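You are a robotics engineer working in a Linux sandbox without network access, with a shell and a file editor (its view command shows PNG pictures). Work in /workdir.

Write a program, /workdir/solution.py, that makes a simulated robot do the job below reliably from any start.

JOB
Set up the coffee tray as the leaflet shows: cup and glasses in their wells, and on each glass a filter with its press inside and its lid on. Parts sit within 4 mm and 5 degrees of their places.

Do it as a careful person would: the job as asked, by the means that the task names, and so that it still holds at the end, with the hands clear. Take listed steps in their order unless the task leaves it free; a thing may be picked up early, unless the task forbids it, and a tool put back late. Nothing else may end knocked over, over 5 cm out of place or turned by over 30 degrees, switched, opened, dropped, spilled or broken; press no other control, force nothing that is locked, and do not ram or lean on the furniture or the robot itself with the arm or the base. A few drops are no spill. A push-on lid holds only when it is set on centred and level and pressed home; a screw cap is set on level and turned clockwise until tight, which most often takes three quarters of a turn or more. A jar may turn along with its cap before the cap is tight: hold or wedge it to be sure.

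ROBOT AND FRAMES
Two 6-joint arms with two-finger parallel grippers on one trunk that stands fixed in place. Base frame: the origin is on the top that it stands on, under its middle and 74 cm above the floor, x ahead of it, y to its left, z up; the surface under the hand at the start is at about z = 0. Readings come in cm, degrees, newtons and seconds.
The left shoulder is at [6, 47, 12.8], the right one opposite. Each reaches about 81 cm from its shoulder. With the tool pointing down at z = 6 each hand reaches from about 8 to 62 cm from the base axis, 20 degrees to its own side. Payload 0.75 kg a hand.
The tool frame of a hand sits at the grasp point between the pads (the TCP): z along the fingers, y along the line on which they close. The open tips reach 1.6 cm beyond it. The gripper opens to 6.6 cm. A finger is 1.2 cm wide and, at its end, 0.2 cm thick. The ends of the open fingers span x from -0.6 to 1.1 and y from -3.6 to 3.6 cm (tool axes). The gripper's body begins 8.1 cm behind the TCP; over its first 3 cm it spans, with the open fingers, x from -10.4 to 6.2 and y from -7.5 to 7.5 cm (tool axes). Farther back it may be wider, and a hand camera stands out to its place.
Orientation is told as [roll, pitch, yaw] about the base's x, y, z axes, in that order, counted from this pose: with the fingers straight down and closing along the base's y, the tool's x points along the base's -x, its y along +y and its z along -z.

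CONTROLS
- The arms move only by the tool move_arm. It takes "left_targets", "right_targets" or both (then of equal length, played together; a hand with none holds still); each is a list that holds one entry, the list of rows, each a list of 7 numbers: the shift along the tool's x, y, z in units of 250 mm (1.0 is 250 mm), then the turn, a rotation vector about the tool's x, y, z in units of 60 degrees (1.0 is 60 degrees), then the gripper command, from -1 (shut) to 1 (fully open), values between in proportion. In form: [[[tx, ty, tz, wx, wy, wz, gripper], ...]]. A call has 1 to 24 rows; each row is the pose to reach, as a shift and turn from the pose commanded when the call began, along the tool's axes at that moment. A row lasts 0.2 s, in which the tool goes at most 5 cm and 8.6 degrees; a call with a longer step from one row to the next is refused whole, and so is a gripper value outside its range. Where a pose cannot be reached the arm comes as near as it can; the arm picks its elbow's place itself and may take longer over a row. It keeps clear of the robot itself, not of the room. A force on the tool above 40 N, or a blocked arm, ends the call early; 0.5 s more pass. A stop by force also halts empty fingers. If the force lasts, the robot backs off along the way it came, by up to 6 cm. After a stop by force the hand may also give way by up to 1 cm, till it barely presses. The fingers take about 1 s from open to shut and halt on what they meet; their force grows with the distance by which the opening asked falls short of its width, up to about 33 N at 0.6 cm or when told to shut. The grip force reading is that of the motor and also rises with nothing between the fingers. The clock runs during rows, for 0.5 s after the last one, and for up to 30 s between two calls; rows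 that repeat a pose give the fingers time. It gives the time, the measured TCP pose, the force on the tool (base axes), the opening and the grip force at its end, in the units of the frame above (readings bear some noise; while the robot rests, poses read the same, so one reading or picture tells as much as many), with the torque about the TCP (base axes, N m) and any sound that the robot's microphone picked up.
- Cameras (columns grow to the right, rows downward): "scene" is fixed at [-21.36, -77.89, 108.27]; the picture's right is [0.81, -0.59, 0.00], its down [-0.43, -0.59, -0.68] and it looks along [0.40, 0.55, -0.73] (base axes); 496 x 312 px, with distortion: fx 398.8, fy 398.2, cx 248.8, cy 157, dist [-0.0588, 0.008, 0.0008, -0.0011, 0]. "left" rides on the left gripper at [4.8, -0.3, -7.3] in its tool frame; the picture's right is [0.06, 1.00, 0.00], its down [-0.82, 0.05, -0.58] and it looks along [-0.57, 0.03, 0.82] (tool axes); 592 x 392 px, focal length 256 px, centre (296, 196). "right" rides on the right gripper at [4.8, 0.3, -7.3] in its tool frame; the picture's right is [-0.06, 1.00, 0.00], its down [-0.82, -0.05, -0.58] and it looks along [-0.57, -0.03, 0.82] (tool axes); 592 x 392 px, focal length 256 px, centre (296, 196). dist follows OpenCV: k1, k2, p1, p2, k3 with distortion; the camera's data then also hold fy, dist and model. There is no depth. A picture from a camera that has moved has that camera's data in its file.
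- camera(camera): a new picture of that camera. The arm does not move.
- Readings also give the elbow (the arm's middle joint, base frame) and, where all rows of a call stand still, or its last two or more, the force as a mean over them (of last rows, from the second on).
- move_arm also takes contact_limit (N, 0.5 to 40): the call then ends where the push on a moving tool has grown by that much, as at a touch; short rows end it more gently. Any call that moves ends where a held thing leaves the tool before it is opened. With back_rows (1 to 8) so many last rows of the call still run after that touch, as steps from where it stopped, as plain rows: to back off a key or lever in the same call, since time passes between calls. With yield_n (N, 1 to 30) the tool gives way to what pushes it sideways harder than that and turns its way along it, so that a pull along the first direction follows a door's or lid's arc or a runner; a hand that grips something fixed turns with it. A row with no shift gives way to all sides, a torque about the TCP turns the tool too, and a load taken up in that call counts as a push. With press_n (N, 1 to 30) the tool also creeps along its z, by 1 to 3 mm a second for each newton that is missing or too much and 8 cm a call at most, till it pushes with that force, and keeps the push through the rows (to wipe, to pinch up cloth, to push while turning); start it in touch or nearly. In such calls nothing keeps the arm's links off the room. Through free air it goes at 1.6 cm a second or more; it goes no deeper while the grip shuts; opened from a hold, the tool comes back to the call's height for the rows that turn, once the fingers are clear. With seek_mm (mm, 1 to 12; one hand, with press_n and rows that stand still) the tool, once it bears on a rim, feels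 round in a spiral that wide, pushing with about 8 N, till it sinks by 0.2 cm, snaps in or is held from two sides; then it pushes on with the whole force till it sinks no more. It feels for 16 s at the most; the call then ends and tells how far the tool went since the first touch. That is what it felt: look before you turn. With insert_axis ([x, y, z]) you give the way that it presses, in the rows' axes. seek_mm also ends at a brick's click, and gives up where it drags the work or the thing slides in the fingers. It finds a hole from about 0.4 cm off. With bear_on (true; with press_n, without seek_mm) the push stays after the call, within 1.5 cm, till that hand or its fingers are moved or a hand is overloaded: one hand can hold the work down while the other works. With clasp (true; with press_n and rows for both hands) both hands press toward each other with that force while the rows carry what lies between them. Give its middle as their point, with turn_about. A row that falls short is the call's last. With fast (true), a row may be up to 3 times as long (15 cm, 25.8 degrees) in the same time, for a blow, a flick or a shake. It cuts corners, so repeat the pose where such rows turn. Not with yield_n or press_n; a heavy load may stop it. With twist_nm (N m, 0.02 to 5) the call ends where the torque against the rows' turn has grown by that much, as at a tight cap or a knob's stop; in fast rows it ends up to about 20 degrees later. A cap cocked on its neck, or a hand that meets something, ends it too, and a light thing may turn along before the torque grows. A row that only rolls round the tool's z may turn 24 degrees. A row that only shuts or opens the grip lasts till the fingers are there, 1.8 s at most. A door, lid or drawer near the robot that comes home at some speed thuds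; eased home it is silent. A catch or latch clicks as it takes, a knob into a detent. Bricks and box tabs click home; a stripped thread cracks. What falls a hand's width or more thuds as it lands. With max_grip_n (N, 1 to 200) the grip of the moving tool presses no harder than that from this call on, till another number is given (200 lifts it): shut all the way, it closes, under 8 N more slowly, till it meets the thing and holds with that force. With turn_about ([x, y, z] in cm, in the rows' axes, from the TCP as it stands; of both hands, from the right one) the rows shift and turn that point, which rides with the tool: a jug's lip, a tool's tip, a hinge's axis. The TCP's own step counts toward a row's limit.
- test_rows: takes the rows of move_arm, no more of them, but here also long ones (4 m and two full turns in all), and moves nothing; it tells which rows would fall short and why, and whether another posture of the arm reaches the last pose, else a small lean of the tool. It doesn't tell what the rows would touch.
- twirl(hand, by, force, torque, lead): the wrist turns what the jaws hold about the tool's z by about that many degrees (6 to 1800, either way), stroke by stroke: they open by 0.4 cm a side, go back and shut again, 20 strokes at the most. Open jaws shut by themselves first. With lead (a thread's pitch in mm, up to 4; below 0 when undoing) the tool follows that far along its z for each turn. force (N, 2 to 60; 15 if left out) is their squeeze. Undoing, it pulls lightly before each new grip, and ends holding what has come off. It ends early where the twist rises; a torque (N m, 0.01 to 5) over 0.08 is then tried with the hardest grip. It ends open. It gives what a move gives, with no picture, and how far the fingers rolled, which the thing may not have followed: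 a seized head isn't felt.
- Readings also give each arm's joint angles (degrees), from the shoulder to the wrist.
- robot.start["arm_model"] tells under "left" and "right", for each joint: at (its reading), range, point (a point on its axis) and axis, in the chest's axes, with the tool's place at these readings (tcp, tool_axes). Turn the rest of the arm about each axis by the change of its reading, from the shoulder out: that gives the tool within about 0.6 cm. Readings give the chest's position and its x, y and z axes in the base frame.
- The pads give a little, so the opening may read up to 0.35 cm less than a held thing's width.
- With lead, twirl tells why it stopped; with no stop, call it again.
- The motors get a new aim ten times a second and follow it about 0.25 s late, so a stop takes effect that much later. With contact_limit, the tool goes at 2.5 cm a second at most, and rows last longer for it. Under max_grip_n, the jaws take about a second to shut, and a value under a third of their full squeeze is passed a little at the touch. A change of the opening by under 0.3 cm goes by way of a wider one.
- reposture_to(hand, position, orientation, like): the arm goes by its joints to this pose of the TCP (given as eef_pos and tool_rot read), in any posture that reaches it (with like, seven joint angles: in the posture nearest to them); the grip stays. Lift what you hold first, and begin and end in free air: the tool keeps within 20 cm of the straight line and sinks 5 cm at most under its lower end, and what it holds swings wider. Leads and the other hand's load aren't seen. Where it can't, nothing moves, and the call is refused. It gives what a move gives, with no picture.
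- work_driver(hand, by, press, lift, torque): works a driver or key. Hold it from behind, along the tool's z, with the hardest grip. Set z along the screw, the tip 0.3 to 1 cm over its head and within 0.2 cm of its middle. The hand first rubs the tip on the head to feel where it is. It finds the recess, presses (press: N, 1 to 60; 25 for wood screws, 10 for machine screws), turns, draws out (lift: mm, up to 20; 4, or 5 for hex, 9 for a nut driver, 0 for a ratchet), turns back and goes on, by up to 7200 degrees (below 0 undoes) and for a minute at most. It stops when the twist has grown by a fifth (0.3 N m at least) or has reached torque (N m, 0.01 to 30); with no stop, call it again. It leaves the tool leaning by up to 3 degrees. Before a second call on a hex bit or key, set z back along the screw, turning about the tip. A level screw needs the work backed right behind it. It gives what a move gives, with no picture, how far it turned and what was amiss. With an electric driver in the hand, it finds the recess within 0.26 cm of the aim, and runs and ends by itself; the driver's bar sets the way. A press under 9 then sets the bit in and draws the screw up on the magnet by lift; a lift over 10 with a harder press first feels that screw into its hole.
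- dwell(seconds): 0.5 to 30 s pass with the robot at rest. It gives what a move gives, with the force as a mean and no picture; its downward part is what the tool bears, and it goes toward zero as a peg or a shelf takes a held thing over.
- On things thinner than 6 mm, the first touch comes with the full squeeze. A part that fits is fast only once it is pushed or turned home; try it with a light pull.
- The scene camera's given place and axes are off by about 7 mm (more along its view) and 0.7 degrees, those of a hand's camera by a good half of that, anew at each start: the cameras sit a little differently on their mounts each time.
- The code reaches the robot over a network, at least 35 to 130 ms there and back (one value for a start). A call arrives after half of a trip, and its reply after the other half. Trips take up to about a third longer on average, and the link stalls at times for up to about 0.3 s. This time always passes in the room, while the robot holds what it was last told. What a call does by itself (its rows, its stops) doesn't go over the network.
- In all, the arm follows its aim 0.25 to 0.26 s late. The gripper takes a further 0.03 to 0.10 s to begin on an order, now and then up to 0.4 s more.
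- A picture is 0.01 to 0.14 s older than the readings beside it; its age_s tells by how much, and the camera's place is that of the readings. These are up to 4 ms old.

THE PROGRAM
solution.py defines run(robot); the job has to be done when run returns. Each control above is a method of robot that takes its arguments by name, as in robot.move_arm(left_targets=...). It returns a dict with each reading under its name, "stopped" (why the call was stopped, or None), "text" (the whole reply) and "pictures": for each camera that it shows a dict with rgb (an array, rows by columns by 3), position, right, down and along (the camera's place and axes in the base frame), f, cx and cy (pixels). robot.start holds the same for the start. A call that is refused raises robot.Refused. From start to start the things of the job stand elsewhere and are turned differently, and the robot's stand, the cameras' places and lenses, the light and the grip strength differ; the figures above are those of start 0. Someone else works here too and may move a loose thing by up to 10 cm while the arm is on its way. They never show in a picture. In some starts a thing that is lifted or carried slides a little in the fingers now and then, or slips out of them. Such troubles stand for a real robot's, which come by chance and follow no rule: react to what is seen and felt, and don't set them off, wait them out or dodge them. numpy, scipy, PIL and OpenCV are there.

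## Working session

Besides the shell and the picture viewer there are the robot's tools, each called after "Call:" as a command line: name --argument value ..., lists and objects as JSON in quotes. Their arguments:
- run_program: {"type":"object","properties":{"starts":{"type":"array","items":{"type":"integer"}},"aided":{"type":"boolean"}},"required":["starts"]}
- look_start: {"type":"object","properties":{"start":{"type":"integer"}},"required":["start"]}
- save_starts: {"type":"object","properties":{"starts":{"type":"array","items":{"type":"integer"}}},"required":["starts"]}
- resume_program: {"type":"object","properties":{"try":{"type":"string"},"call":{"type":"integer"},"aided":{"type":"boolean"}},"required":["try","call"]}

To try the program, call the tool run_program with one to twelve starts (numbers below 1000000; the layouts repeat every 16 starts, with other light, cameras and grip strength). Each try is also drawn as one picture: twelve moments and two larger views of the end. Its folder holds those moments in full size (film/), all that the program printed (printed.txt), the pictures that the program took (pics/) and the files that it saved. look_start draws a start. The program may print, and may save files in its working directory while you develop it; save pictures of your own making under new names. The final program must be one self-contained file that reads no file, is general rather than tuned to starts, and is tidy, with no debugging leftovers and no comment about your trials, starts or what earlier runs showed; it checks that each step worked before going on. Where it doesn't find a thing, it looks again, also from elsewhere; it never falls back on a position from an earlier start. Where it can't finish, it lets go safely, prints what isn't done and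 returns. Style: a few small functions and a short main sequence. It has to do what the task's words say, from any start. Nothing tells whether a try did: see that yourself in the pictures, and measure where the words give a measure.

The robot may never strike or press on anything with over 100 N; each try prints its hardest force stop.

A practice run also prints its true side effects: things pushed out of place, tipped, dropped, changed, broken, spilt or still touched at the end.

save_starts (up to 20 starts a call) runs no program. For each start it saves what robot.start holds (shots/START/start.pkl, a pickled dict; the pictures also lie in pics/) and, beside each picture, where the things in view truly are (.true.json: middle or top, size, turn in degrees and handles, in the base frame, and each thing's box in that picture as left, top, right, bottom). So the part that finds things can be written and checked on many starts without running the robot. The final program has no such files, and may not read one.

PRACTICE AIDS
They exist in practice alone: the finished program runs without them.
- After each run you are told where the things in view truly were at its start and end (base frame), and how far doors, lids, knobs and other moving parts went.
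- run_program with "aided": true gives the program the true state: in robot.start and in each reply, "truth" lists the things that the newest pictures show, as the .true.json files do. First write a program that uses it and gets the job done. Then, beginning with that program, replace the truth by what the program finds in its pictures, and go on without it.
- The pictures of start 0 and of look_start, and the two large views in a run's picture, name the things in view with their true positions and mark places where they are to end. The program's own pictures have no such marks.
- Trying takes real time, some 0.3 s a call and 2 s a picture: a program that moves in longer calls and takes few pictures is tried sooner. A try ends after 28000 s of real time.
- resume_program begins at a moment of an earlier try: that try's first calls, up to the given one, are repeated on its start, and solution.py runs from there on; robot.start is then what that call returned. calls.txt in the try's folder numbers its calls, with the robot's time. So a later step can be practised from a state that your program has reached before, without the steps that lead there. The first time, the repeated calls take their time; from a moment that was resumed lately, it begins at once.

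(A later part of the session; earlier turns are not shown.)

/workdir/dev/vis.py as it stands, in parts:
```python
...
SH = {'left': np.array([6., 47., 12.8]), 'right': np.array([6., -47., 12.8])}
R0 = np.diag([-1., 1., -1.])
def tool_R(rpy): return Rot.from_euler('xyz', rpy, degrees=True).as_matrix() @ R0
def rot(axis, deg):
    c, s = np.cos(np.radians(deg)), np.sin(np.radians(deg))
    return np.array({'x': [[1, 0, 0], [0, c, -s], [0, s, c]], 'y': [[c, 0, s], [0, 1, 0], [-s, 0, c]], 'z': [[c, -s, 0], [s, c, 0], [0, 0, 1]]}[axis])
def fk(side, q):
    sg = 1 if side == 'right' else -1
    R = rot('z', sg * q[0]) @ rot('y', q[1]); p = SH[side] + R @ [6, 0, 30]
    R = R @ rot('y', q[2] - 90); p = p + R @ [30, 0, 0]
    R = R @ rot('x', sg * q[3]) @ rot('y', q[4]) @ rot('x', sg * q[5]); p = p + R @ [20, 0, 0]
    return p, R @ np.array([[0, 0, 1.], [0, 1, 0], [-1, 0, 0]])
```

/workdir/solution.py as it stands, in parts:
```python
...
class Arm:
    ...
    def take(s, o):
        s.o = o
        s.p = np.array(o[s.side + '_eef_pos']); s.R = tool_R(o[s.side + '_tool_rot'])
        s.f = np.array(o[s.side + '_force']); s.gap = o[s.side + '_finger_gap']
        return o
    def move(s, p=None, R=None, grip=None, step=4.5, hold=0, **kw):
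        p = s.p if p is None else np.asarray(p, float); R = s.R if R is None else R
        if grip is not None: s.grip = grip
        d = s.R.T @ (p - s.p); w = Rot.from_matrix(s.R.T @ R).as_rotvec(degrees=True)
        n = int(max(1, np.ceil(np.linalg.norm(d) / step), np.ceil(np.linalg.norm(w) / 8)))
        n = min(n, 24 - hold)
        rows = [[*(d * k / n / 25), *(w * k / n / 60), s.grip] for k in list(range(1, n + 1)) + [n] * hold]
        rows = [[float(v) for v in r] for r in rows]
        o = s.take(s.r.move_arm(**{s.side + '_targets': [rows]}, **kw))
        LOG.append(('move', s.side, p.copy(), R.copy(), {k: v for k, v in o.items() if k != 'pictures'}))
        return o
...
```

```bash
cd /workdir; cat >> dev/vis.py <<'EOF'
def ik(side, p, R):
    sg = 1 if side == 'right' else -1
    w = p - 20 * R[:, 2] - SH[side]; az = np.degrees(np.arctan2(w[1], w[0])); r = np.hypot(w[0], w[1]); d = np.linalg.norm(w)
    a, b = np.hypot(6, 30), 30.
    if d > a + b: return None
    el = np.degrees(np.arccos((d * d - a * a - b * b) / (2 * a * b))); up = np.degrees(np.arccos((a * a + d * d - b * b) / (2 * a * d)))
    off = np.degrees(np.arctan2(6, 30))
    q2 = np.degrees(np.arctan2(r, w[2])) - up - off; q3 = el + off
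    M = (rot('z', az) @ rot('y', q2 + q3 - 90)).T @ R @ np.array([[0, 0, 1.], [0, 1, 0], [-1, 0, 0]]).T
    e = Rot.from_matrix(M).as_euler('XYX', degrees=True)
    return np.array([sg * az, q2, q3, sg * e[0], e[1], sg * e[2]])
EOF
cat > dev/fr.py <<'EOF'
import sys; sys.path.insert(0,'dev')
from vis import *
np.set_printoptions(precision=2,suppress=True,linewidth=170,sign=' ')
def series(run,st,side):
    log=pickle.load(open(run+'/log.pkl','rb')); o=pickle.load(open(f'shots/{st}/start.pkl','rb'))
    pc=np.array(o[side+'_eef_pos'])+[0,0,.7]; Rc=R0.copy(); out=[]; qp=None
    for l in log:
        if l[0]!='move': continue
        if l[1]==side:
            pm,Rm=np.array(o[side+'_eef_pos']),tool_R(o[side+'_tool_rot'])
            pc=pc+Rc@Rm.T@(l[2]-pm); Rc=Rc@Rm.T@l[3]
            q=ik(side,np.array(l[4][side+'_eef_pos']),tool_R(l[4][side+'_tool_rot'])); qc=ik(side,pc,Rc)
            q0=ik(side,pm,Rm)
            out.append((q,q-q0,qc-q,np.array(l[4][side+'_force'])))
        o=l[4]
    return out
if __name__=='__main__':
  for q,dq,e,f in series('runs/005_start1',1,'left')[:34]: print(dq,'|',e,f)
EOF
python3 dev/fr.py
```

```text
[ 12.49   4.27   2.8   -0.1   -8.71 -18.98] | [-0.22 -0.12 -0.19  0.11  0.07 -0.07] [ 0.2 -1.1  2.6]
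[-0.13  6.86 -8.55  0.03  2.86 -0.24] | [-0.33 -0.09 -1.35  0.29  0.74 -0.23] [-3.9  8.2 -2.4]
[-0.31 -4.63  7.57  0.4  -2.49 -0.34] | [-0.16 -1.93  0.13  0.07  0.17 -0.09] [ 3.8 -8.9  1. ]
[ 0.02 -7.69  9.87 -0.13 -3.16  0.03] | [ 0.   -1.92  0.23 -0.02  0.11  0.04] [ 4.4 -6.7  1.7]
[ 0.01  4.15 -7.07 -0.03  2.11 -0.08] | [ 0.16 -0.17 -1.2  -0.08  0.65  0.27] [-2.6  6.3 -2.2]
[-3.46  2.06 -1.95 -0.28  0.76 -3.22] | [-0.02 -0.28 -1.04  0.2   0.59 -0.09] [-3.4  8.  -2. ]
[ 3.58  0.05 -0.09  0.09  0.    3.07] | [ 0.02 -0.64 -0.47  0.29  0.4   0.3 ] [-0.7  1.2 -0.7]
[ 4.02  0.09 -0.06 -0.03  0.12  3.92] | [-0.15 -0.84 -0.23  0.4   0.23  0.57] [ 2.3 -3.6  1. ]
[-4.25 -0.09  0.44  0.43 -0.05 -3.5 ] | [ 0.1  -1.25  0.09  0.19 -0.08  0.49] [ 3.8 -6.5  1.5]
[ 0.29 -0.38 -3.81 -0.21  4.79  0.32] | [ 0.07 -1.6  -1.09  0.12  0.42  0.15] [ 0.6 -0.5 -3.1]
[ 0.   -0.09  2.86  0.07 -4.36 -0.4 ] | [ 0.05 -1.51  0.09 -0.01 -0.28  0.18] [ 4.5 -7.1  2.6]
[ 0.03 -0.04  5.6  -0.29 -6.21  0.07] | [-0.01 -0.39 -0.06  0.16 -0.06  0.16] [ 2.  -3.5  1.6]
[-0.02  0.02 -3.62  0.04  4.98 -0.03] | [-0.05 -0.27 -0.9   0.28  0.47  0.18] [-3.1  6.2 -3. ]
[ 0.01 -0.05 -0.1   0.    0.15  0.01] | [-0.3  -0.35 -0.6   0.4   0.06 -0.03] [-3.6  6.5 -2.8]
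[-0.34  0.06 -0.13  0.39 -0.06 -0.38] | [-0.2  -0.55 -0.26  0.12 -0.15  0.15] [-0.4 -0.2  1. ]
[ 0.   -0.02  0.01 -0.19 -0.11  0.03] | [-0.27 -0.57 -0.21  0.04 -0.12  0.15] [-1.2  1.5  0.4]
[-0.05  0.02 -0.01 -0.09  0.04 -0.04] | [-0.37 -0.55 -0.25  0.04 -0.1   0.1 ] [-0.6  1.5  0.1]
[-0.07  0.01  0.    0.   -0.01 -0.07] | [-0.12 -0.56 -0.26  0.04 -0.08  0.42] [-0.5  0.4 -0.2]
[-0.03 -0.02  0.03 -0.   -0.01 -0.03] | [ 0.11 -0.55 -0.28  0.04 -0.07  0.7 ] [-0.1  0.9  1.2]
[ 0.05  0.01  0.    0.   -0.01  0.55] | [ 0.26 -0.56 -0.29  0.03 -0.06  0.4 ] [-0.8  0.9  1.2]
[ 0.18 -0.01  0.01  0.   -0.    0.08] | [ 0.27 -0.55 -0.3   0.03 -0.05  0.07] [ 0.4 -3.6  2.2]
[ 0.09  0.   -0.   -0.    0.   -0.11] | [ 0.18 -0.24 -0.77  0.03  0.1  -0.16] [-3.3  6.8 -2.7]
[-0.    0.18 -0.31 -0.    0.13 -0.1 ] | [ 0.18 -0.11 -0.93  0.03  0.14 -0.21] [-3.3  7.6 -2.5]
[ 0.02  0.45 -0.57  0.    0.12 -0.08] | [ 0.16 -0.26 -0.83  0.03  0.18 -0.17] [-3.3  7.2 -2.8]
[-0.01  0.24 -0.36 -0.    0.12 -0.11] | [ 0.18 -0.19 -0.94  0.03  0.22 -0.  ] [-2.8  7.4 -2.1]
[ 0.01  0.06 -0.11  0.    0.05  0.01] | [ 0.17 -0.56 -0.35  0.03  0.    0.15] [ 0.2  1.3  0. ]
[-0.    0.03  0.28  0.02 -0.09 -0.  ] | [ 0.17 -0.9  -0.16  0.01 -0.07  0.31] [ 2.5 -4.6  2. ]
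[-0.03 -0.04  0.64  0.05 -0.51 -0.04] | [ 0.22 -1.32 -0.08 -0.06 -0.03  0.52] [ 3.4 -5.9  1.8]
[ 0.11 -0.2   1.13 -0.17 -0.83  0.23] | [ 0.14 -1.65 -0.42  0.03  0.22  0.49] [ 4.7 -9.2  1.1]
[  0.09  -0.73 -11.91   0.    12.64   0.47] | [ 0.1  -1.57 -1.26  0.12  0.57  0.12] [-0.2 -0.6 -3.9]
[  7.16  -2.2   23.88  -0.06 -22.74   6.71] | [ 0.23 -1.27  0.26 -0.03 -0.59  0.4 ] [ 2.2 -6.5  0.5]
[ -2.45 -10.58  13.31   0.02  -2.23  -1.95] | [-0.27 -1.43  0.11  0.19 -0.12 -0.51] [ 1.6 -6.4  0.5]
[-11.95   8.56 -20.81   0.39  11.86 -52.83] | [-0.2   0.05 -1.33  0.22  0.46  0.05] [-4.   5.8 -2.2]
[ 12.54  11.76 -17.53  -0.22   6.12  92.98] | [ 0.21  0.19 -1.68 -0.02  0.83  0.54] [-2.8  8.7 -2.9]
```

```bash
cd /workdir; cat > dev/fr2.py <<'EOF'
import sys; sys.path.insert(0,'dev')
from fr import *
def jac(side,q):
    p,R=fk(side,q); J=[]
    for i in range(6):
        d=np.zeros(6); d[i]=.01; p1,R1=fk(side,q+d)
        J.append(np.r_[(p1-p)/100,Rot.from_matrix(R1@R.T).as_rotvec()]/np.radians(.01))
    return np.array(J).T
for st in (1,6,9):
  for side in ('left','right'):
    s=series(f'runs/005_start{st}',st,side); s=s[1 if side=='left' else 2:][:29]
    dq=np.array([x[1] for x in s]); e=np.array([x[2] for x in s])
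    print(st,side,'half band',np.array([(np.median(e[dq[:,j]>1.5,j])-np.median(e[dq[:,j]<-1.5,j]))/2 if (dq[:,j]>1.5).any() and (dq[:,j]<-1.5).any() else np.nan for j in range(6)]),'range/2',(e.max(0)-e.min(0))/2)
EOF
python3 dev/fr2.py
```

```text
1 left half band [-0.05  0.88  0.63   nan  0.27  0.12] range/2 [ 0.32  0.92  0.79  0.24  0.51  0.47]
1 right half band [-0.    0.95  0.74   nan  0.33  0.3 ] range/2 [ 0.35  1.14  1.34  0.31  0.76  0.46]
6 left half band [-0.07  0.7   0.69   nan  0.25  0.24] range/2 [ 0.21  0.83  0.88  0.42  0.67  0.38]Traceback (most recent call last):
  File "/workdir/dev/fr2.py", line 11, in <module>
    s=series(f'runs/005_start{st}',st,side); s=s[1 if side=='left' else 2:][:29]
  File "/workdir/dev/fr.py", line 14, in series
    out.append((q,q-q0,qc-q,np.array(l[4][side+'_force'])))
                       ~~^~
TypeError: unsupported operand type(s) for -: 'NoneType' and 'float'
```

```bash
cd /workdir; cat > dev/fr2.py <<'EOF'
import sys; sys.path.insert(0,'dev')
from vis import *
np.set_printoptions(precision=2,suppress=True,linewidth=170,sign=' ')
def jac(side,q):
    p,R=fk(side,q); J=[]
    for i in range(6):
        d=np.zeros(6); d[i]=.01; p1,R1=fk(side,q+d)
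        J.append(np.r_[(p1-p)/100,Rot.from_matrix(R1@R.T).as_rotvec()]/np.radians(.01))
    return np.array(J).T
for st in (1,6,9):
  for side in ('left','right'):
    log=pickle.load(open(f'runs/005_start{st}/log.pkl','rb')); o=pickle.load(open(f'shots/{st}/start.pkl','rb'))
    pc=np.array(o[side+'_eef_pos'])+[0,0,.7]; Rc=R0.copy(); E=[];T=[];D=[]
    for l in log:
        if l[0]!='move': continue
        if l[1]==side:
            pm,Rm=np.array(o[side+'_eef_pos']),tool_R(o[side+'_tool_rot'])
            pc=pc+Rc@Rm.T@(l[2]-pm); Rc=Rc@Rm.T@l[3]
            q=ik(side,np.array(l[4][side+'_eef_pos']),tool_R(l[4][side+'_tool_rot'])); qc=ik(side,pc,Rc)
            if qc is None: break
            E.append(qc-q); T.append(jac(side,q).T@np.r_[l[4][side+'_force'],l[4][side+'_moment']])
        o=l[4]
    E=np.array(E)[2:29];T=np.array(T)[2:29]
    k=[np.polyfit(T[:,j],E[:,j],1) for j in range(6)]
    print(st,side,'deg/Nm',np.array([a[0] for a in k]),'res',np.array([np.std(E[:,j]-np.polyval(k[j],T[:,j])) for j in range(6)]));print('     tau max',T.max(0),'min',T.min(0))
EOF
python3 dev/fr2.py
```

```text
1 left deg/Nm [-0.16  0.34 -0.19 -0.01  0.08 -2.35] res [ 0.17  0.51  0.21  0.12  0.22  0.23]
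     tau max [ 0.52  1.27  2.55  0.23  1.6   0.04] min [-0.48 -0.72 -2.62 -0.27 -1.85 -0.05]
1 right deg/Nm [-0.14  0.09 -0.3  -0.21  0.16 -1.2 ] res [ 0.17  0.62  0.31  0.14  0.26  0.24]
     tau max [ 0.5   1.54  2.96  0.16  1.6   0.05] min [-0.37 -1.1  -2.42 -0.21 -1.72 -0.04]
6 left deg/Nm [-0.15  0.12 -0.21  0.08  0.15 -1.43] res [ 0.11  0.55  0.26  0.21  0.26  0.19]
     tau max [ 0.82  1.13  2.04  0.3   1.3   0.05] min [-0.32 -0.84 -2.54 -0.2  -1.63 -0.04]
6 right deg/Nm [-0.08  0.24 -0.27 -0.51  0.19 -0.56] res [ 0.11  0.69  0.46  0.17  0.38  0.16]
     tau max [ 0.67  1.84  2.88  0.34  1.82  0.05] min [-0.61 -1.07 -3.01 -0.21 -2.35 -0.04]
9 left deg/Nm [-0.13  0.26 -0.27  0.19  0.22 -4.52] res [ 0.09  0.48  0.26  0.13  0.21  0.25]
     tau max [ 0.55  1.26  2.43  0.22  1.39  0.03] min [-0.4  -0.45 -2.28 -0.24 -1.53 -0.04]
9 right deg/Nm [-0.06  0.3  -0.29  0.12  0.23 -3.58] res [ 0.16  0.61  0.39  0.19  0.24  0.18]
     tau max [ 0.72  1.36  2.25  0.31  1.45  0.05] min [-0.39 -1.23 -2.52 -0.16 -1.76 -0.03]
```

```bash
mkdir -p /workdir/src; cd /workdir; cat > src/a_motion.py <<'EOF'
import cv2
import numpy as np
from scipy.spatial.transform import Rotation

# ---------------------------------------------------------------- geometry (cm, degrees)

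UP = np.array([0.0, 0.0, 1.0])
TOOL_DOWN = np.diag([-1.0, 1.0, -1.0])
WRIST_TO_TOOL = np.array([[0.0, 0.0, 1.0], [0.0, 1.0, 0.0], [-1.0, 0.0, 0.0]])
UPPER_ARM, FOREARM, HAND = np.array([6.0, 0.0, 30.0]), 30.0, 20.0
JOINT_LOW = np.array([-170, -98, 28, -100, 20, -165])     # well inside the limits and off the singular postures
JOINT_HIGH = np.array([170, 68, 172, 100, 122, 165])
FRICTION_BAND = np.array([0.22, 0.7, 0.55, 0.15, 0.22, 0.2])   # command lead at which each joint begins to move
OPEN_GAP = 6.6


def turn(axis, degrees):
    c, s = np.cos(np.radians(degrees)), np.sin(np.radians(degrees))
    i, j = {"x": (1, 2), "y": (2, 0), "z": (0, 1)}[axis]
    matrix = np.eye(3)
    matrix[i, i], matrix[i, j], matrix[j, i], matrix[j, j] = c, -s, s, c
    return matrix


def frame(position, rotation=np.eye(3)):
    pose = np.eye(4)
    pose[:3, :3], pose[:3, 3] = rotation, position
    return pose


def nudge(six):
    """The pose made of a shift and a rotation vector."""
    return frame(six[:3], cv2.Rodrigues(np.radians(six[3:]))[0])


def six_of(pose):
    return np.r_[pose[:3, 3], Rotation.from_matrix(pose[:3, :3]).as_rotvec(degrees=True)]


def apply(pose, points):
    return np.asarray(points) @ pose[:3, :3].T + pose[:3, 3]


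def tool_pose(position, yaw, lean=0.0):
    """Fingers closing level, the camera facing `yaw`, the fingertips leaning ahead by `lean`."""
    return frame(position, turn("z", yaw) @ turn("y", -lean) @ TOOL_DOWN)


def heading(yaw):
    return turn("z", yaw)[:, 0]


def wrap(degrees):
    return (degrees + 180) % 360 - 180


# ---------------------------------------------------------------- the arms

class Arm:
    """One arm. All its poses are true poses: the readings put right by the calibration."""

    def __init__(self, robot, side):
        self.robot, self.side, self.sign = robot, side, 1 if side == "right" else -1
        start = robot.start
        self.shoulder = np.add(start["chest position"], start["arm_model"][side]["point"][1])
        self.errors = np.zeros(12)        # joint offsets, then the camera's shift and turn on its mount
        self.slack = np.zeros(6)          # where each joint's command stands within its friction band
        self.gap_asked = OPEN_GAP
        self.read(start)
        self.mount = np.linalg.inv(self.forward(self.joints)) @ camera_pose(start["pictures"][side])

    def forward(self, q):
        rotation = turn("z", self.sign * q[0]) @ turn("y", q[1])
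        position = self.shoulder + rotation @ UPPER_ARM
        rotation = rotation @ turn("y", q[2] - 90)
        position = position + FOREARM * rotation[:, 0]
        rotation = rotation @ turn("x", self.sign * q[3]) @ turn("y", q[4]) @ turn("x", self.sign * q[5])
        return frame(position + HAND * rotation[:, 0], rotation @ WRIST_TO_TOOL)

    def inverse(self, pose):
        wrist = pose[:3, 3] - HAND * pose[:3, 2] - self.shoulder
        upper, span = np.linalg.norm(UPPER_ARM), np.linalg.norm(wrist)
        cosines = [(span ** 2 - upper ** 2 - FOREARM ** 2) / (2 * upper * FOREARM),
                   (span ** 2 + upper ** 2 - FOREARM ** 2) / (2 * upper * span)]
        bend, lift = np.degrees(np.arccos(np.clip(cosines, -1, 1)))
        swing, drop, crook = np.degrees(np.arctan2([wrist[1], np.hypot(*wrist[:2]), UPPER_ARM[0]],
                                                   [wrist[0], wrist[2], UPPER_ARM[2]]))
        m = (turn("z", swing) @ turn("y", drop - lift + bend - 90)).T @ pose[:3, :3] @ WRIST_TO_TOOL.T
        roll, pitch, spin = np.degrees(np.arctan2([m[1, 0], np.hypot(*m[1:, 0]), m[0, 1]], [-m[2, 0], m[0, 0], m[0, 2]]))
        return np.array([self.sign * swing, drop - lift - crook, bend + crook, self.sign * roll, pitch, self.sign * spin])

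    def joints_for(self, pose):
        return self.inverse(pose) - self.errors[:6]

    def can_reach(self, pose):
        q = self.joints_for(pose)
        return bool(np.all((q > JOINT_LOW) & (q < JOINT_HIGH)))

    @property
    def pose(self):
        return self.forward(self.joints + self.errors[:6])

    def bearing(self, point):
        return np.degrees(np.arctan2(point[1] - self.shoulder[1], point[0] - self.shoulder[0]))

    def station(self, bearing, radius, height, twist=0.0, lean=0.0):
        """A pose given round the shoulder; `twist` is the yaw counted from the bearing."""
        return tool_pose(np.r_[(self.shoulder + radius * heading(bearing))[:2], height], bearing + twist, lean)

    def polar(self, pose):
        position, bearing = pose[:3, 3], self.bearing(pose[:3, 3])
        yaw = np.degrees(np.arctan2(-pose[0, 1], pose[1, 1]))
        lean = np.degrees(np.arctan2(-pose[2, 0], -pose[2, 2]))
        return np.array([bearing, np.hypot(*(position - self.shoulder)[:2]), position[2], wrap(yaw - bearing), lean])

    def read(self, reply):
        rotation = Rotation.from_euler("xyz", reply[self.side + "_tool_rot"], degrees=True).as_matrix() @ TOOL_DOWN
        self.joints = self.inverse(frame(reply[self.side + "_eef_pos"], rotation))
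        self.gap = reply[self.side + "_finger_gap"]
        self.stopped = reply["stopped"]

    def rows(self, joint_path):
        here = np.linalg.inv(self.forward(self.joints))
        scale, grip = np.repeat([25.0, 60.0], 3), 2 * self.gap_asked / OPEN_GAP - 1
        return [[*(six_of(here @ self.forward(q)) / scale).tolist(), float(grip)] for q in joint_path]

    def play(self, joint_path, **options):
        before = self.joints
        self.read(self.robot.move_arm(**{self.side + "_targets": [self.rows(joint_path)]}, **options))
        self.slack = np.clip(self.slack + joint_path[-1] - self.joints, -FRICTION_BAND, FRICTION_BAND)
        far = np.abs(self.joints - before) > 3
        self.slack[far] = (np.sign(self.joints - before) * FRICTION_BAND * [0, 1, 1, 0, 1, 1])[far]

    def arc(self, start, goal):
        """Poses along an eased arc round the shoulder, a row apart."""
        a, b = self.polar(start), self.polar(goal)
        travel = np.hypot(np.radians(b[0] - a[0]) * max(a[1], b[1]), np.hypot(*(b - a)[1:3]))
        turning = np.hypot(b[0] + b[3] - a[0] - a[3], b[4] - a[4])
        count = int(max(travel / 3.5, turning / 6.5)) + 3
        speed = np.minimum(1, np.minimum(np.arange(count) + 1, count - np.arange(count)) / 2.5)
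        return [self.station(*(a + share * (b - a))) for share in np.cumsum(speed) / speed.sum()]

    def travel(self, goal):
        path = [self.joints_for(pose) for pose in self.arc(self.pose, goal)]
        for piece in np.array_split(path, -(-len(path) // 20)):
            self.play(piece)
            if self.stopped:
                return

    def step(self, goal, point=np.zeros(3)):
        """One short move that first takes up the friction band of each joint that has to move."""
        change = self.joints_for(goal) - self.joints
        change[3:][np.abs(change[3:]) < 0.3] = 0
        def place(q):
            return apply(self.forward(q + self.errors[:6]), point)
        q = self.joints + change
        slopes = np.array([place(q + 0.1 * unit) - place(q) for unit in np.eye(6)[:3]]).T / 0.1
        change[:3] += np.linalg.solve(slopes, apply(goal, point) - place(q))
        lead = np.where(np.abs(change) > 0.02, np.sign(change) * FRICTION_BAND - self.slack, 0)
        count = int(np.abs(change).max() / 2.5) + 1
        self.play([self.joints + lead + change * (row + 1) / count for row in range(count)])

    def settle(self, goal, point=np.zeros(3), within=0.05):
        """Bring a point of the tool to where `goal` has it; tells whether it got there."""
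        for _ in range(10):
            miss = apply(self.pose, point) - apply(goal, point)
            twist = np.linalg.norm(six_of(np.linalg.inv(goal) @ self.pose)[3:])
            if np.hypot(*miss[:2]) < within and abs(miss[2]) < 2 * within and twist < 0.9:
                return True
            self.step(goal, point)
        return np.linalg.norm(miss) < 3 * within

    def grip(self, gap, **options):
        self.gap_asked = gap
        self.play([self.joints] * 4, **options)

    def look(self):
        return View(self, self.robot.camera(camera=self.side)["pictures"][self.side])


def camera_pose(picture):
    axes = np.array([picture["right"], picture["down"], picture["along"]], float).T
    return frame(picture["position"], Rotation.from_matrix(axes).as_matrix())
EOF
cat > src/rec.py <<'EOF'

import pickle
class Recorder:
    def __init__(self, robot):
        self._r = robot; self.start = robot.start; self.Refused = robot.Refused; self.log = [('start', {}, robot.start)]; self.tag = ''
        self.truth = robot.start.get('truth')
    def __getattr__(self, name):
        f = getattr(self._r, name)
        def call(**kw):
            o = f(**kw); self.log.append((name, dict(kw, tag=self.tag), o)); self.truth = o.get('truth', self.truth); return o
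        return call
    def dump(self):
        pickle.dump(self.log, open('log.pkl', 'wb'))
EOF
cat > dev/e5.py <<'EOF'
class View:
    def __init__(s, a, p): pass
def run(robot):
    robot = Recorder(robot)
    try: body(robot)
    finally: robot.dump()
def body(robot):
    arms = [Arm(robot, 'left'), Arm(robot, 'right')]
    for a in arms: a.travel(a.station(0, 24, 29, 0, 0))
    seen = {}
    def note():
        for t in robot.truth: seen[t['name'], round(t['centre'][0] / 2), round(t['centre'][1] / 2)] = t
    for a in arms:
        robot.tag = 'survey'
        for r, bs in ((21, (0, 30, 60, 90)), (40, (80, 60, 40, 20, 0))):
            for b in bs:
                a.travel(a.station(a.sign * b, r, 28, 0, -12 if r < 30 else 0)); a.look(); note()
        tray = [t for t in seen.values() if t['name'] == 'coffee tray'][0]; c = np.array(tray['centre'])
        b = a.bearing(c); R = np.hypot(*(c - a.shoulder)[:2])
        robot.tag = 'calib'
        for back, z, tw, lean in ((6, 19, 0, 0), (4, 13, 65, 0), (10, 12, 0, 18), (4, 13, -65, 0), (9, 17, 0, -14)):
            r = R - back
            while not a.can_reach(a.station(b, r, z, tw, lean)): r -= 1
            a.travel(a.station(b, r, z, tw, lean)); a.look()
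        a.travel(a.station(b, 40, 17))
        robot.tag = 'hover'; n = []
        for t in sorted(seen.values(), key=lambda t: -a.sign * a.bearing(t['centre'])):
            c = np.array(t['centre'])
            if t['name'] in ('leaflet', 'coffee tray') or c[1] * a.sign > 0: continue
            b = a.bearing(c); R = np.hypot(*(c - a.shoulder)[:2]); lean = 0 if R < 54 else 20
            top = t['foot_top_z'][1]
            a.travel(a.station(b, max(min(R, 42), 20), 17, 0, lean))
            for z in (max(top + 8, 13), top + 3.5):
                g = a.station(b, R - (z - top) * np.tan(np.radians(lean)), z, 0, lean)
                if not a.can_reach(g): print('skip', t['name']); continue
                a.travel(g); k = len(robot.log); ok = a.settle(g); n.append((len(robot.log) - k) * (1 if ok else -1)); a.look()
            a.travel(a.station(b, max(min(R, 42), 20), 17, 0, lean))
        print(a.side, n)
        a.travel(a.station(0, 24, 29, 0, 0))
    print([(l[2]['time'], l[2]['stopped'], [v for k, v in l[2].items() if 'out of' in k]) for l in robot.log if l[0] == 'move_arm' and (l[2]['stopped'] or 'out of' in l[2]['text'])][:3])
EOF
cat src/a_motion.py src/rec.py dev/e5.py > solution.py; df -h /workdir | tail -1
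```

```text
/dev/vda        252G  1.7G   80G   3% /
```

Call:
run_program --starts '[0,1,9]' --aided true

```text
start 0: the program ran to its end; ended at 231 s after 233 calls; force stops 0; side effects: none; picture: runs/006_start0/film.png
truly, at the start (base frame, cm): coffee tray middle [30.0, 1.4, 0.8], turned -24.0 degrees; coffee glass middle [31.1, 38.3, 3.9], turned -107.0 degrees; coffee filter middle [37.2, 22.1, 2.9], turned 112.0 degrees; filter press middle [56.0, 41.7, 1.9], turned 121.0 degrees; filter lid middle [41.7, 38.9, 1.7], turned 71.0 degrees; coffee glass middle [48.7, -17.8, 3.9], turned 98.0 degrees; coffee filter middle [38.2, -19.4, 2.9], turned -72.0 degrees; filter press middle [48.5, -28.9, 1.9], turned 80.0 degrees; filter lid middle [39.3, -40.6, 1.7], turned 73.0 degrees; green tea cup middle [22.7, -16.9, 2.2], turned 147.0 degrees; leaflet middle [66.7, 7.2, 13.3], turned -83.0 degrees
truly, at the end (base frame, cm): coffee tray middle [30.0, 1.4, 0.8], turned -24.0 degrees; coffee glass middle [25.5, 36.0, 3.9], turned -106.0 degrees; coffee filter middle [37.2, 22.1, 2.9], turned 112.0 degrees; filter press middle [56.0, 41.7, 1.9], turned 121.0 degrees; filter lid middle [41.7, 38.9, 1.7], turned 71.0 degrees; coffee glass middle [48.7, -17.8, 3.9], turned 98.0 degrees; coffee filter middle [38.2, -19.4, 2.9], turned -72.0 degrees; filter press middle [48.5, -28.9, 1.9], turned 80.0 degrees; filter lid middle [39.3, -40.6, 1.7], turned 73.0 degrees; green tea cup middle [22.7, -16.9, 2.2], turned 147.0 degrees
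left [4, 6, 10, 4, 5, 6, 10, 7]
right [6, 2, 10, 1, -10, 1, 5, 10, 10, -10]
[]

start 1: the program ran to its end; ended at 236 s after 228 calls; force stops 0; side effects: none; picture: runs/006_start1/film.png
truly, at the start (base frame, cm): coffee tray middle [30.9, -0.6, 0.8], turned -86.0 degrees; coffee glass middle [36.0, 23.1, 3.9], turned 163.0 degrees; coffee filter middle [14.4, 16.3, 2.9], turned -168.0 degrees; filter press middle [44.7, 25.1, 1.9], turned -176.0 degrees; filter lid middle [39.3, 39.1, 1.7], turned 112.0 degrees; coffee glass middle [46.7, -35.6, 3.9], turned 155.0 degrees; coffee filter middle [42.0, -24.2, 2.9], turned -92.0 degrees; filter press middle [45.6, 0.8, 1.9], turned 83.0 degrees; filter lid middle [22.2, -35.6, 1.7], turned -84.0 degrees; green tea cup middle [19.0, -23.7, 2.2], turned -166.0 degrees; leaflet middle [63.4, 5.2, 13.3], turned -95.0 degrees
truly, at the end (base frame, cm): coffee tray middle [30.9, -0.6, 0.8], turned -86.0 degrees; coffee glass middle [36.0, 23.1, 3.9], turned 163.0 degrees; coffee filter middle [14.4, 16.3, 2.9], turned -168.0 degrees; filter press middle [44.7, 25.1, 1.9], turned -176.0 degrees; filter lid middle [39.3, 39.1, 1.7], turned 112.0 degrees; coffee glass middle [46.7, -35.6, 3.9], turned 155.0 degrees; coffee filter middle [42.0, -24.2, 2.9], turned -92.0 degrees; filter press middle [45.6, 0.8, 1.9], turned 83.0 degrees; filter lid middle [22.2, -35.6, 1.7], turned -84.0 degrees; green tea cup middle [19.0, -23.7, 2.2], turned -166.0 degrees
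left [2, 10, 2, 10, 10, 5, 5, 3, 10, 1]
right [3, 5, 3, 10, 10, 9, 4, 10]
[]

start 9: the program ran to its end; ended at 230 s after 234 calls; force stops 0; side effects: none; picture: runs/006_start9/film.png
truly, at the start (base frame, cm): coffee tray middle [25.5, 3.5, 0.8], turned -89.0 degrees; coffee glass middle [31.4, 48.9, 3.9], turned -56.0 degrees; coffee filter middle [5.2, 22.5, 2.9], turned 117.0 degrees; filter press middle [37.9, 17.8, 1.9], turned 72.0 degrees; filter lid middle [30.3, 25.9, 1.7], turned 102.0 degrees; coffee glass middle [38.0, -23.0, 3.9], turned -137.0 degrees; coffee filter middle [49.9, -24.7, 2.9], turned 175.0 degrees; filter press middle [29.2, -15.7, 1.9], turned -79.0 degrees; filter lid middle [28.0, -24.2, 1.7], turned -113.0 degrees; green tea cup middle [11.0, -3.1, 2.2], turned 27.0 degrees; leaflet middle [59.2, 2.5, 13.3], turned -90.0 degrees
truly, at the end (base frame, cm): coffee tray middle [25.5, 3.5, 0.8], turned -89.0 degrees; coffee glass middle [31.4, 48.9, 3.9], turned -56.0 degrees; coffee filter middle [5.2, 22.5, 2.9], turned 117.0 degrees; filter press middle [37.9, 17.8, 1.9], turned 72.0 degrees; coffee glass middle [38.0, -23.0, 3.9], turned -137.0 degrees; coffee filter middle [49.9, -24.7, 2.9], turned 175.0 degrees; filter press middle [29.2, -15.7, 1.9], turned -79.0 degrees; filter lid middle [28.0, -24.2, 1.7], turned -113.0 degrees; green tea cup middle [11.0, -3.1, 2.2], turned 27.0 degrees
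left [3, 5, 6, -10, -10, 4, 6, 10]
right [-10, 4, -10, 3, 4, -10, 7, 5, 6, 5]
[]
```

```bash
cd /workdir; cat > dev/fr3.py <<'EOF'
import sys,pickle,types
exec(open('src/a_motion.py').read())
np.set_printoptions(precision=2,suppress=True,linewidth=170,sign=' ')
log=pickle.load(open(sys.argv[1]+'/log.pkl','rb')); side=sys.argv[2]
rb=types.SimpleNamespace(start=log[0][2]); a=Arm(rb,side); n=0; lo,hi=int(sys.argv[3]),int(sys.argv[4]); cum=np.zeros(6)
for name,kw,o in log[1:]:
    if name=='camera' and lo<n<hi and kw['camera']==side: print('look')
    if name!='move_arm': continue
    q0=a.joints; T=a.forward(q0); a.read(o)
    if side+'_targets' not in kw or kw['tag']!='hover': continue
    rows=kw[side+'_targets'][0]; r=np.array(rows[-1][:6])*np.repeat([25,60],3)
    dc=a.inverse(T@nudge(r))-q0; n+=1; cum+=dc-(a.joints-q0)
    if len(rows)>2: cum[:]=0
    if lo<n<hi: print(len(rows),'%.1f'%o['time'],dc[[0,1,2,4]],(a.joints-q0)[[0,1,2,4]],'cum',cum[[0,1,2,4]],a.forward(a.joints)[:3,3])
EOF
python3 dev/fr3.py runs/006_start9 left 14 44
```

```text
1 60.8 [ 0.01  0.23  0.95  0.  ] [ 0.    0.13  1.23 -0.37] cum [ 0.01  0.09 -0.28  0.37] [ 37.74  18.    12.66]
1 61.7 [ 0.17 -1.49 -0.83  0.  ] [ 0.2  -0.01 -0.18 -0.11] cum [-0.03 -1.39 -0.93  0.48] [ 37.75  17.83  12.76]
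1 62.5 [-0.39 -0.13 -0.28  0.  ] [-0.34 -0.01 -0.38  0.19] cum [-0.09 -1.51 -0.83  0.29] [ 37.96  17.89  12.96]
1 63.2 [ 0.35 -0.03 -0.14  0.  ] [ 0.11 -0.24  0.08 -0.14] cum [ 0.15 -1.3  -1.05  0.43] [ 37.91  17.82  13.1 ]
1 64.0 [ 0.03  1.33 -0.01  0.  ] [ 0.09  0.11 -0.42  0.21] cum [ 0.09 -0.08 -0.64  0.22] [ 37.98  17.71  13.23]
1 64.7 [-0.02  0.13  0.94  0.  ] [-0.03  0.05  0.39 -0.05] cum [ 0.1  -0.   -0.09  0.26] [ 37.87  17.84  12.99]
look
4 66.1 [ 0.06  3.57  6.23 -9.8 ] [ 0.12  3.47  6.09 -9.57] cum [ 0.  0.  0.  0.] [ 37.85  17.74   7.34]
1 66.8 [-0.44  0.2  -1.13  0.  ] [-0.46  0.53 -0.63 -0.  ] cum [ 0.02 -0.33 -0.5   0.  ] [ 38.28  17.77   7.24]
1 67.7 [ 0.39 -1.4   1.1  -0.  ] [ 0.42 -0.06  0.33 -0.07] cum [-0.   -1.67  0.27  0.07] [ 38.    17.69   7.13]
1 68.4 [-0.02 -0.3   0.32 -0.  ] [ 0.   -0.32  0.65 -0.13] cum [-0.02 -1.64 -0.05  0.2 ] [ 37.79  17.88   7.06]
1 69.2 [-0.33 -0.06 -1.01  0.  ] [-0.16 -0.01 -0.2   0.01] cum [-0.19 -1.7  -0.86  0.19] [ 37.93  17.87   7.16]
1 69.9 [ 0.39 -0.03 -0.04  0.  ] [ 0.01 -0.3  -0.07 -0.13] cum [ 0.2  -1.42 -0.83  0.32] [ 38.01  17.79   7.42]
1 70.6 [ 0.09  1.34  1.19  0.  ] [ 0.09 -0.04  0.92 -0.08] cum [ 0.19 -0.04 -0.57  0.4 ] [ 37.63  18.09   7.01]
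1 71.5 [ 0.05  0.22 -1.04 -0.  ] [ 0.02  0.44 -0.92  0.38] cum [ 0.22 -0.26 -0.69  0.02] [ 37.87  17.85   7.12]
1 72.2 [ 0.02 -1.23 -0.27  0.  ] [ 0.08 -0.04  0.02 -0.58] cum [ 0.16 -1.44 -0.98  0.6 ] [ 37.95  17.65   7.14]
1 73.0 [-0.49 -0.1   1.14  0.37] [-0.34 -0.18  0.78  0.1 ] cum [ 0.01 -1.37 -0.63  0.87] [ 37.81  18.17   6.9 ]
1 73.7 [ 0.49 -0.12 -0.91  0.  ] [ 0.24 -0.05 -0.76  0.61] cum [ 0.26 -1.44 -0.77  0.26] [ 37.85  17.89   7.3 ]
look
5 75.3 [ 0.04 -7.12 -8.69 15.62] [ 0.18 -7.19 -7.81 14.7 ] cum [ 0.  0.  0.  0.] [ 36.88  18.6   16.59]
5 76.9 [ -1.63 -18.22  22.1   -3.79] [ -1.14 -18.54  21.    -3.36] cum [ 0.  0.  0.  0.] [ 30.36  25.48  17.75]
4 78.2 [-0.49  2.41  6.72 -8.13] [-0.84  1.35  6.59 -8.04] cum [ 0.  0.  0.  0.] [ 30.45  26.03  13.66]
1 79.1 [ 0.44  1.45  0.07  0.  ] [ 0.25  1.25  0.38 -0.13] cum [ 0.19  0.2  -0.31  0.13] [ 30.25  26.02  12.77]
1 79.8 [ 0.1  -1.48 -1.01 -0.  ] [ 0.03 -0.54 -0.06 -0.  ] cum [ 0.27 -0.74 -1.26  0.13] [ 30.24  25.96  13.1 ]
1 80.6 [ 0.01  1.4  -0.16 -0.  ] [ 0.07  0.5  -0.4   0.11] cum [ 0.2   0.16 -1.02  0.03] [ 30.37  25.84  13.02]
1 81.3 [ 0.   -1.34  1.03  0.  ] [ 0.13  0.02 -0.02  0.  ] cum [ 0.08 -1.19  0.03  0.03] [ 30.33  25.78  13.02]
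1 82.1 [-0.38 -0.13  0.19 -0.  ] [-0.19 -0.27  0.31 -0.04] cum [-0.11 -1.06 -0.08  0.06] [ 30.29  25.96  13.02]
1 82.8 [ 0.44  1.38 -1.08  0.  ] [ 0.22  0.13  0.03 -0.16] cum [ 0.12  0.19 -1.19  0.23] [ 30.24  25.84  12.93]
1 83.5 [-0.44 -1.49 -0.01 -0.  ] [-0.31 -0.11 -0.28  0.09] cum [-0.01 -1.2  -0.92  0.14] [ 30.42  25.87  13.13]
1 84.3 [ 0.38  1.45  1.04  0.  ] [ 0.16 -0.03  0.48 -0.15] cum [ 0.2   0.28 -0.36  0.29] [ 30.23  25.96  12.91]
1 85.1 [-0.   -0.01 -1.    0.  ] [ 0.14  0.34 -0.33 -0.11] cum [ 0.06 -0.07 -1.03  0.4 ] [ 30.34  25.76  12.88]
```

```bash
cd /workdir; cat > dev/e6.py <<'EOF'
class View:
    def __init__(s, a, p): pass
def run(robot):
    np.set_printoptions(precision=2,suppress=True,linewidth=200,sign=' ')
    a = Arm(robot, 'left'); b = Arm(robot, 'right'); b.travel(b.station(0, 24, 29))
    a.travel(a.station(-40, 45, 20)); a.travel(a.station(-40, 45, 14))
    q0 = a.joints.copy()
    for k in range(5):
        a.play([a.joints]); print('still', (a.joints - q0))
    for j, st, n in ((0, .1, 7), (1, .25, 10), (2, .2, 10), (4, .12, 7)):
        q0 = a.joints.copy(); out = []
        for sg in (1, -1, 1):
            o = []
            for k in range(n):
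                a.play([a.joints + sg * st * np.eye(6)[j]]); o.append(a.joints - q0)
            o = np.array(o); print(j, sg * st, o[:, j], 'others', np.abs(np.diff(np.delete(o, j, 1), axis=0)).max(0))
EOF
cat src/a_motion.py dev/e6.py > solution.py
```

```text
(no output)
```

Call:
run_program --starts '[9]'

```text
start 9: the program ran to its end; ended at 88 s after 110 calls; force stops 0; side effects: none; picture: runs/007_start9/film.png
truly, at the start (base frame, cm): coffee tray middle [25.5, 3.5, 0.8], turned -89.0 degrees; coffee glass middle [31.4, 48.9, 3.9], turned -56.0 degrees; coffee filter middle [5.2, 22.5, 2.9], turned 117.0 degrees; filter press middle [37.9, 17.8, 1.9], turned 72.0 degrees; filter lid middle [30.3, 25.9, 1.7], turned 102.0 degrees; coffee glass middle [38.0, -23.0, 3.9], turned -137.0 degrees; coffee filter middle [49.9, -24.7, 2.9], turned 175.0 degrees; filter press middle [29.2, -15.7, 1.9], turned -79.0 degrees; filter lid middle [28.0, -24.2, 1.7], turned -113.0 degrees; green tea cup middle [11.0, -3.1, 2.2], turned 27.0 degrees; leaflet middle [59.2, 2.5, 13.3], turned -90.0 degrees
truly, at the end (base frame, cm): coffee tray middle [25.5, 3.5, 0.8], turned -89.0 degrees; coffee glass middle [31.4, 48.9, 3.9], turned -56.0 degrees; coffee filter middle [5.2, 22.5, 2.9], turned 117.0 degrees; filter press middle [37.9, 17.8, 1.9], turned 72.0 degrees; filter lid middle [30.3, 25.9, 1.7], turned 102.0 degrees; coffee glass middle [38.0, -23.0, 3.9], turned -137.0 degrees; coffee filter middle [49.9, -24.7, 2.9], turned 175.0 degrees; filter press middle [29.2, -15.7, 1.9], turned -79.0 degrees; filter lid middle [28.0, -24.2, 1.7], turned -113.0 degrees; green tea cup middle [11.0, -3.1, 2.2], turned 27.0 degrees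; leaflet middle [59.2, 2.5, 13.3], turned -90.0 degrees
still [ 0.    0.04  0.01 -0.   -0.06  0.  ]
still [-0.    0.07  0.05 -0.   -0.02 -0.  ]
still [-0.01  0.06  0.1  -0.   -0.06 -0.01]
still [-0.01  0.07  0.13 -0.   -0.1  -0.01]
still [-0.    0.06  0.15 -0.   -0.1  -0.  ]
0 0.1 [ 0.   -0.01  0.04  0.06  0.09  0.18  0.28] others [ 0.22  0.17  0.2   0.16  0.31]
0 -0.1 [ 0.29  0.28  0.28  0.24  0.15  0.13  0.01] others [ 0.07  0.11  0.    0.21  0.14]
0 0.1 [ 0.   -0.   -0.   -0.    0.01  0.2   0.29] others [ 0.03  0.04  0.    0.13  0.11]
1 0.25 [-0.    0.02  0.55  0.64  0.99  1.18  1.29  1.62  1.77  2.22] others [ 0.04  0.11  0.    0.21  0.04]
1 -0.25 [ 2.27  2.27  2.23  2.24  2.21  2.19  1.96  1.69  1.28  1.14] others [ 0.03  0.1   0.1   0.24  0.03]
1 0.25 [ 1.13  1.14  1.15  1.15  1.18  1.16  1.14  1.65  1.68  2.24] others [ 0.03  0.1   0.1   0.23  0.02]
2 0.2 [ 0.03  0.44  0.92  0.93  0.95  0.96  1.42  1.69  1.86  1.87] others [ 0.05  0.11  0.1   0.6   0.17]
2 -0.2 [ 1.89  1.86  1.81  1.44  1.36  1.15  0.89  0.65  0.63  0.53] others [ 0.05  0.04  0.21  0.29  0.08]
2 0.2 [ 0.54  0.55  0.55  0.62  0.78  1.14  1.3   1.5   1.49  1.87] others [ 0.08  0.09  0.1   0.3   0.15]
4 0.12 [ 0.05  0.02  0.23  0.3   0.26  0.35  1.35] others [ 0.03  0.05  0.1   0.1   0.03]
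4 -0.12 [ 1.38  1.28  1.15  0.77  0.77  0.64  0.65] others [ 0.06  0.05  0.07  0.21  0.1 ]
4 0.12 [ 0.65  0.64  0.52  0.5   0.64  0.63  0.74] others [ 0.01  0.03  0.06  0.    0.01]
```

```bash
cd /workdir; cat > dev/e6.py <<'EOF'
class View:
    def __init__(s, a, p): pass
def run(robot):
    np.set_printoptions(precision=2,suppress=True,linewidth=200,sign=' ')
    a = Arm(robot, 'left'); b = Arm(robot, 'right'); b.travel(b.station(0, 24, 29))
    def raw(ds):
        a.read(robot.move_arm(left_targets=[[[float(-d[0]/25), float(d[1]/25), float(-d[2]/25), 0, 0, 0, 1] for d in ds]]))
    for r, z in ((52, 12), (42, 14)):
        a.travel(a.station(-55, r, 20)); a.travel(a.station(-55, r, z))
        U = turn('z', -55)
        for name, prof in (('fast', [(0,0,1.5),(0,0,3),(0,0,3),(0,0,1.5),(0,0,0)]),
                           ('slow', [(0,0,1.5),(0,0,3),(0,0,3)] + [(0,0,h) for h in np.linspace(3,0,9)[1:]]),
                           ('diag', [(-.8,.8,1.5),(-1.5,1.5,3),(-1.5,1.5,3),(-1,1,2.5),(-.5,.5,2),(0,0,1.5),(0,0,1),(0,0,.5),(0,0,0)]),
                           ('diag2', [(-.8,.8,1.5),(-1.5,1.5,3),(-1.5,1.5,3)]+[(-h/2,h/2,h) for h in np.linspace(3,0,7)[1:]])):
            prof = np.array(prof, float); raw(prof); p0 = a.pose[:3, 3]; out = []; tot = np.zeros(3)
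            for d in ([0,0,0],[0,0,0],[0,0,0],[.1,0,0],[0,.1,0],[-.2,0,0],[0,-.2,0],[0,0,-.4],[0,0,-.4],[.1,.1,.8]):
                tot += d; raw(prof + d); out.append((a.pose[:3, 3] - p0) @ U - tot)
            out = np.array(out); print(r, name, 'std', out.std(0)); print('   rad', out[:, 0], 'lat', out[:, 1])
EOF
cat src/a_motion.py dev/e6.py > solution.py
```

```text
(no output)
```

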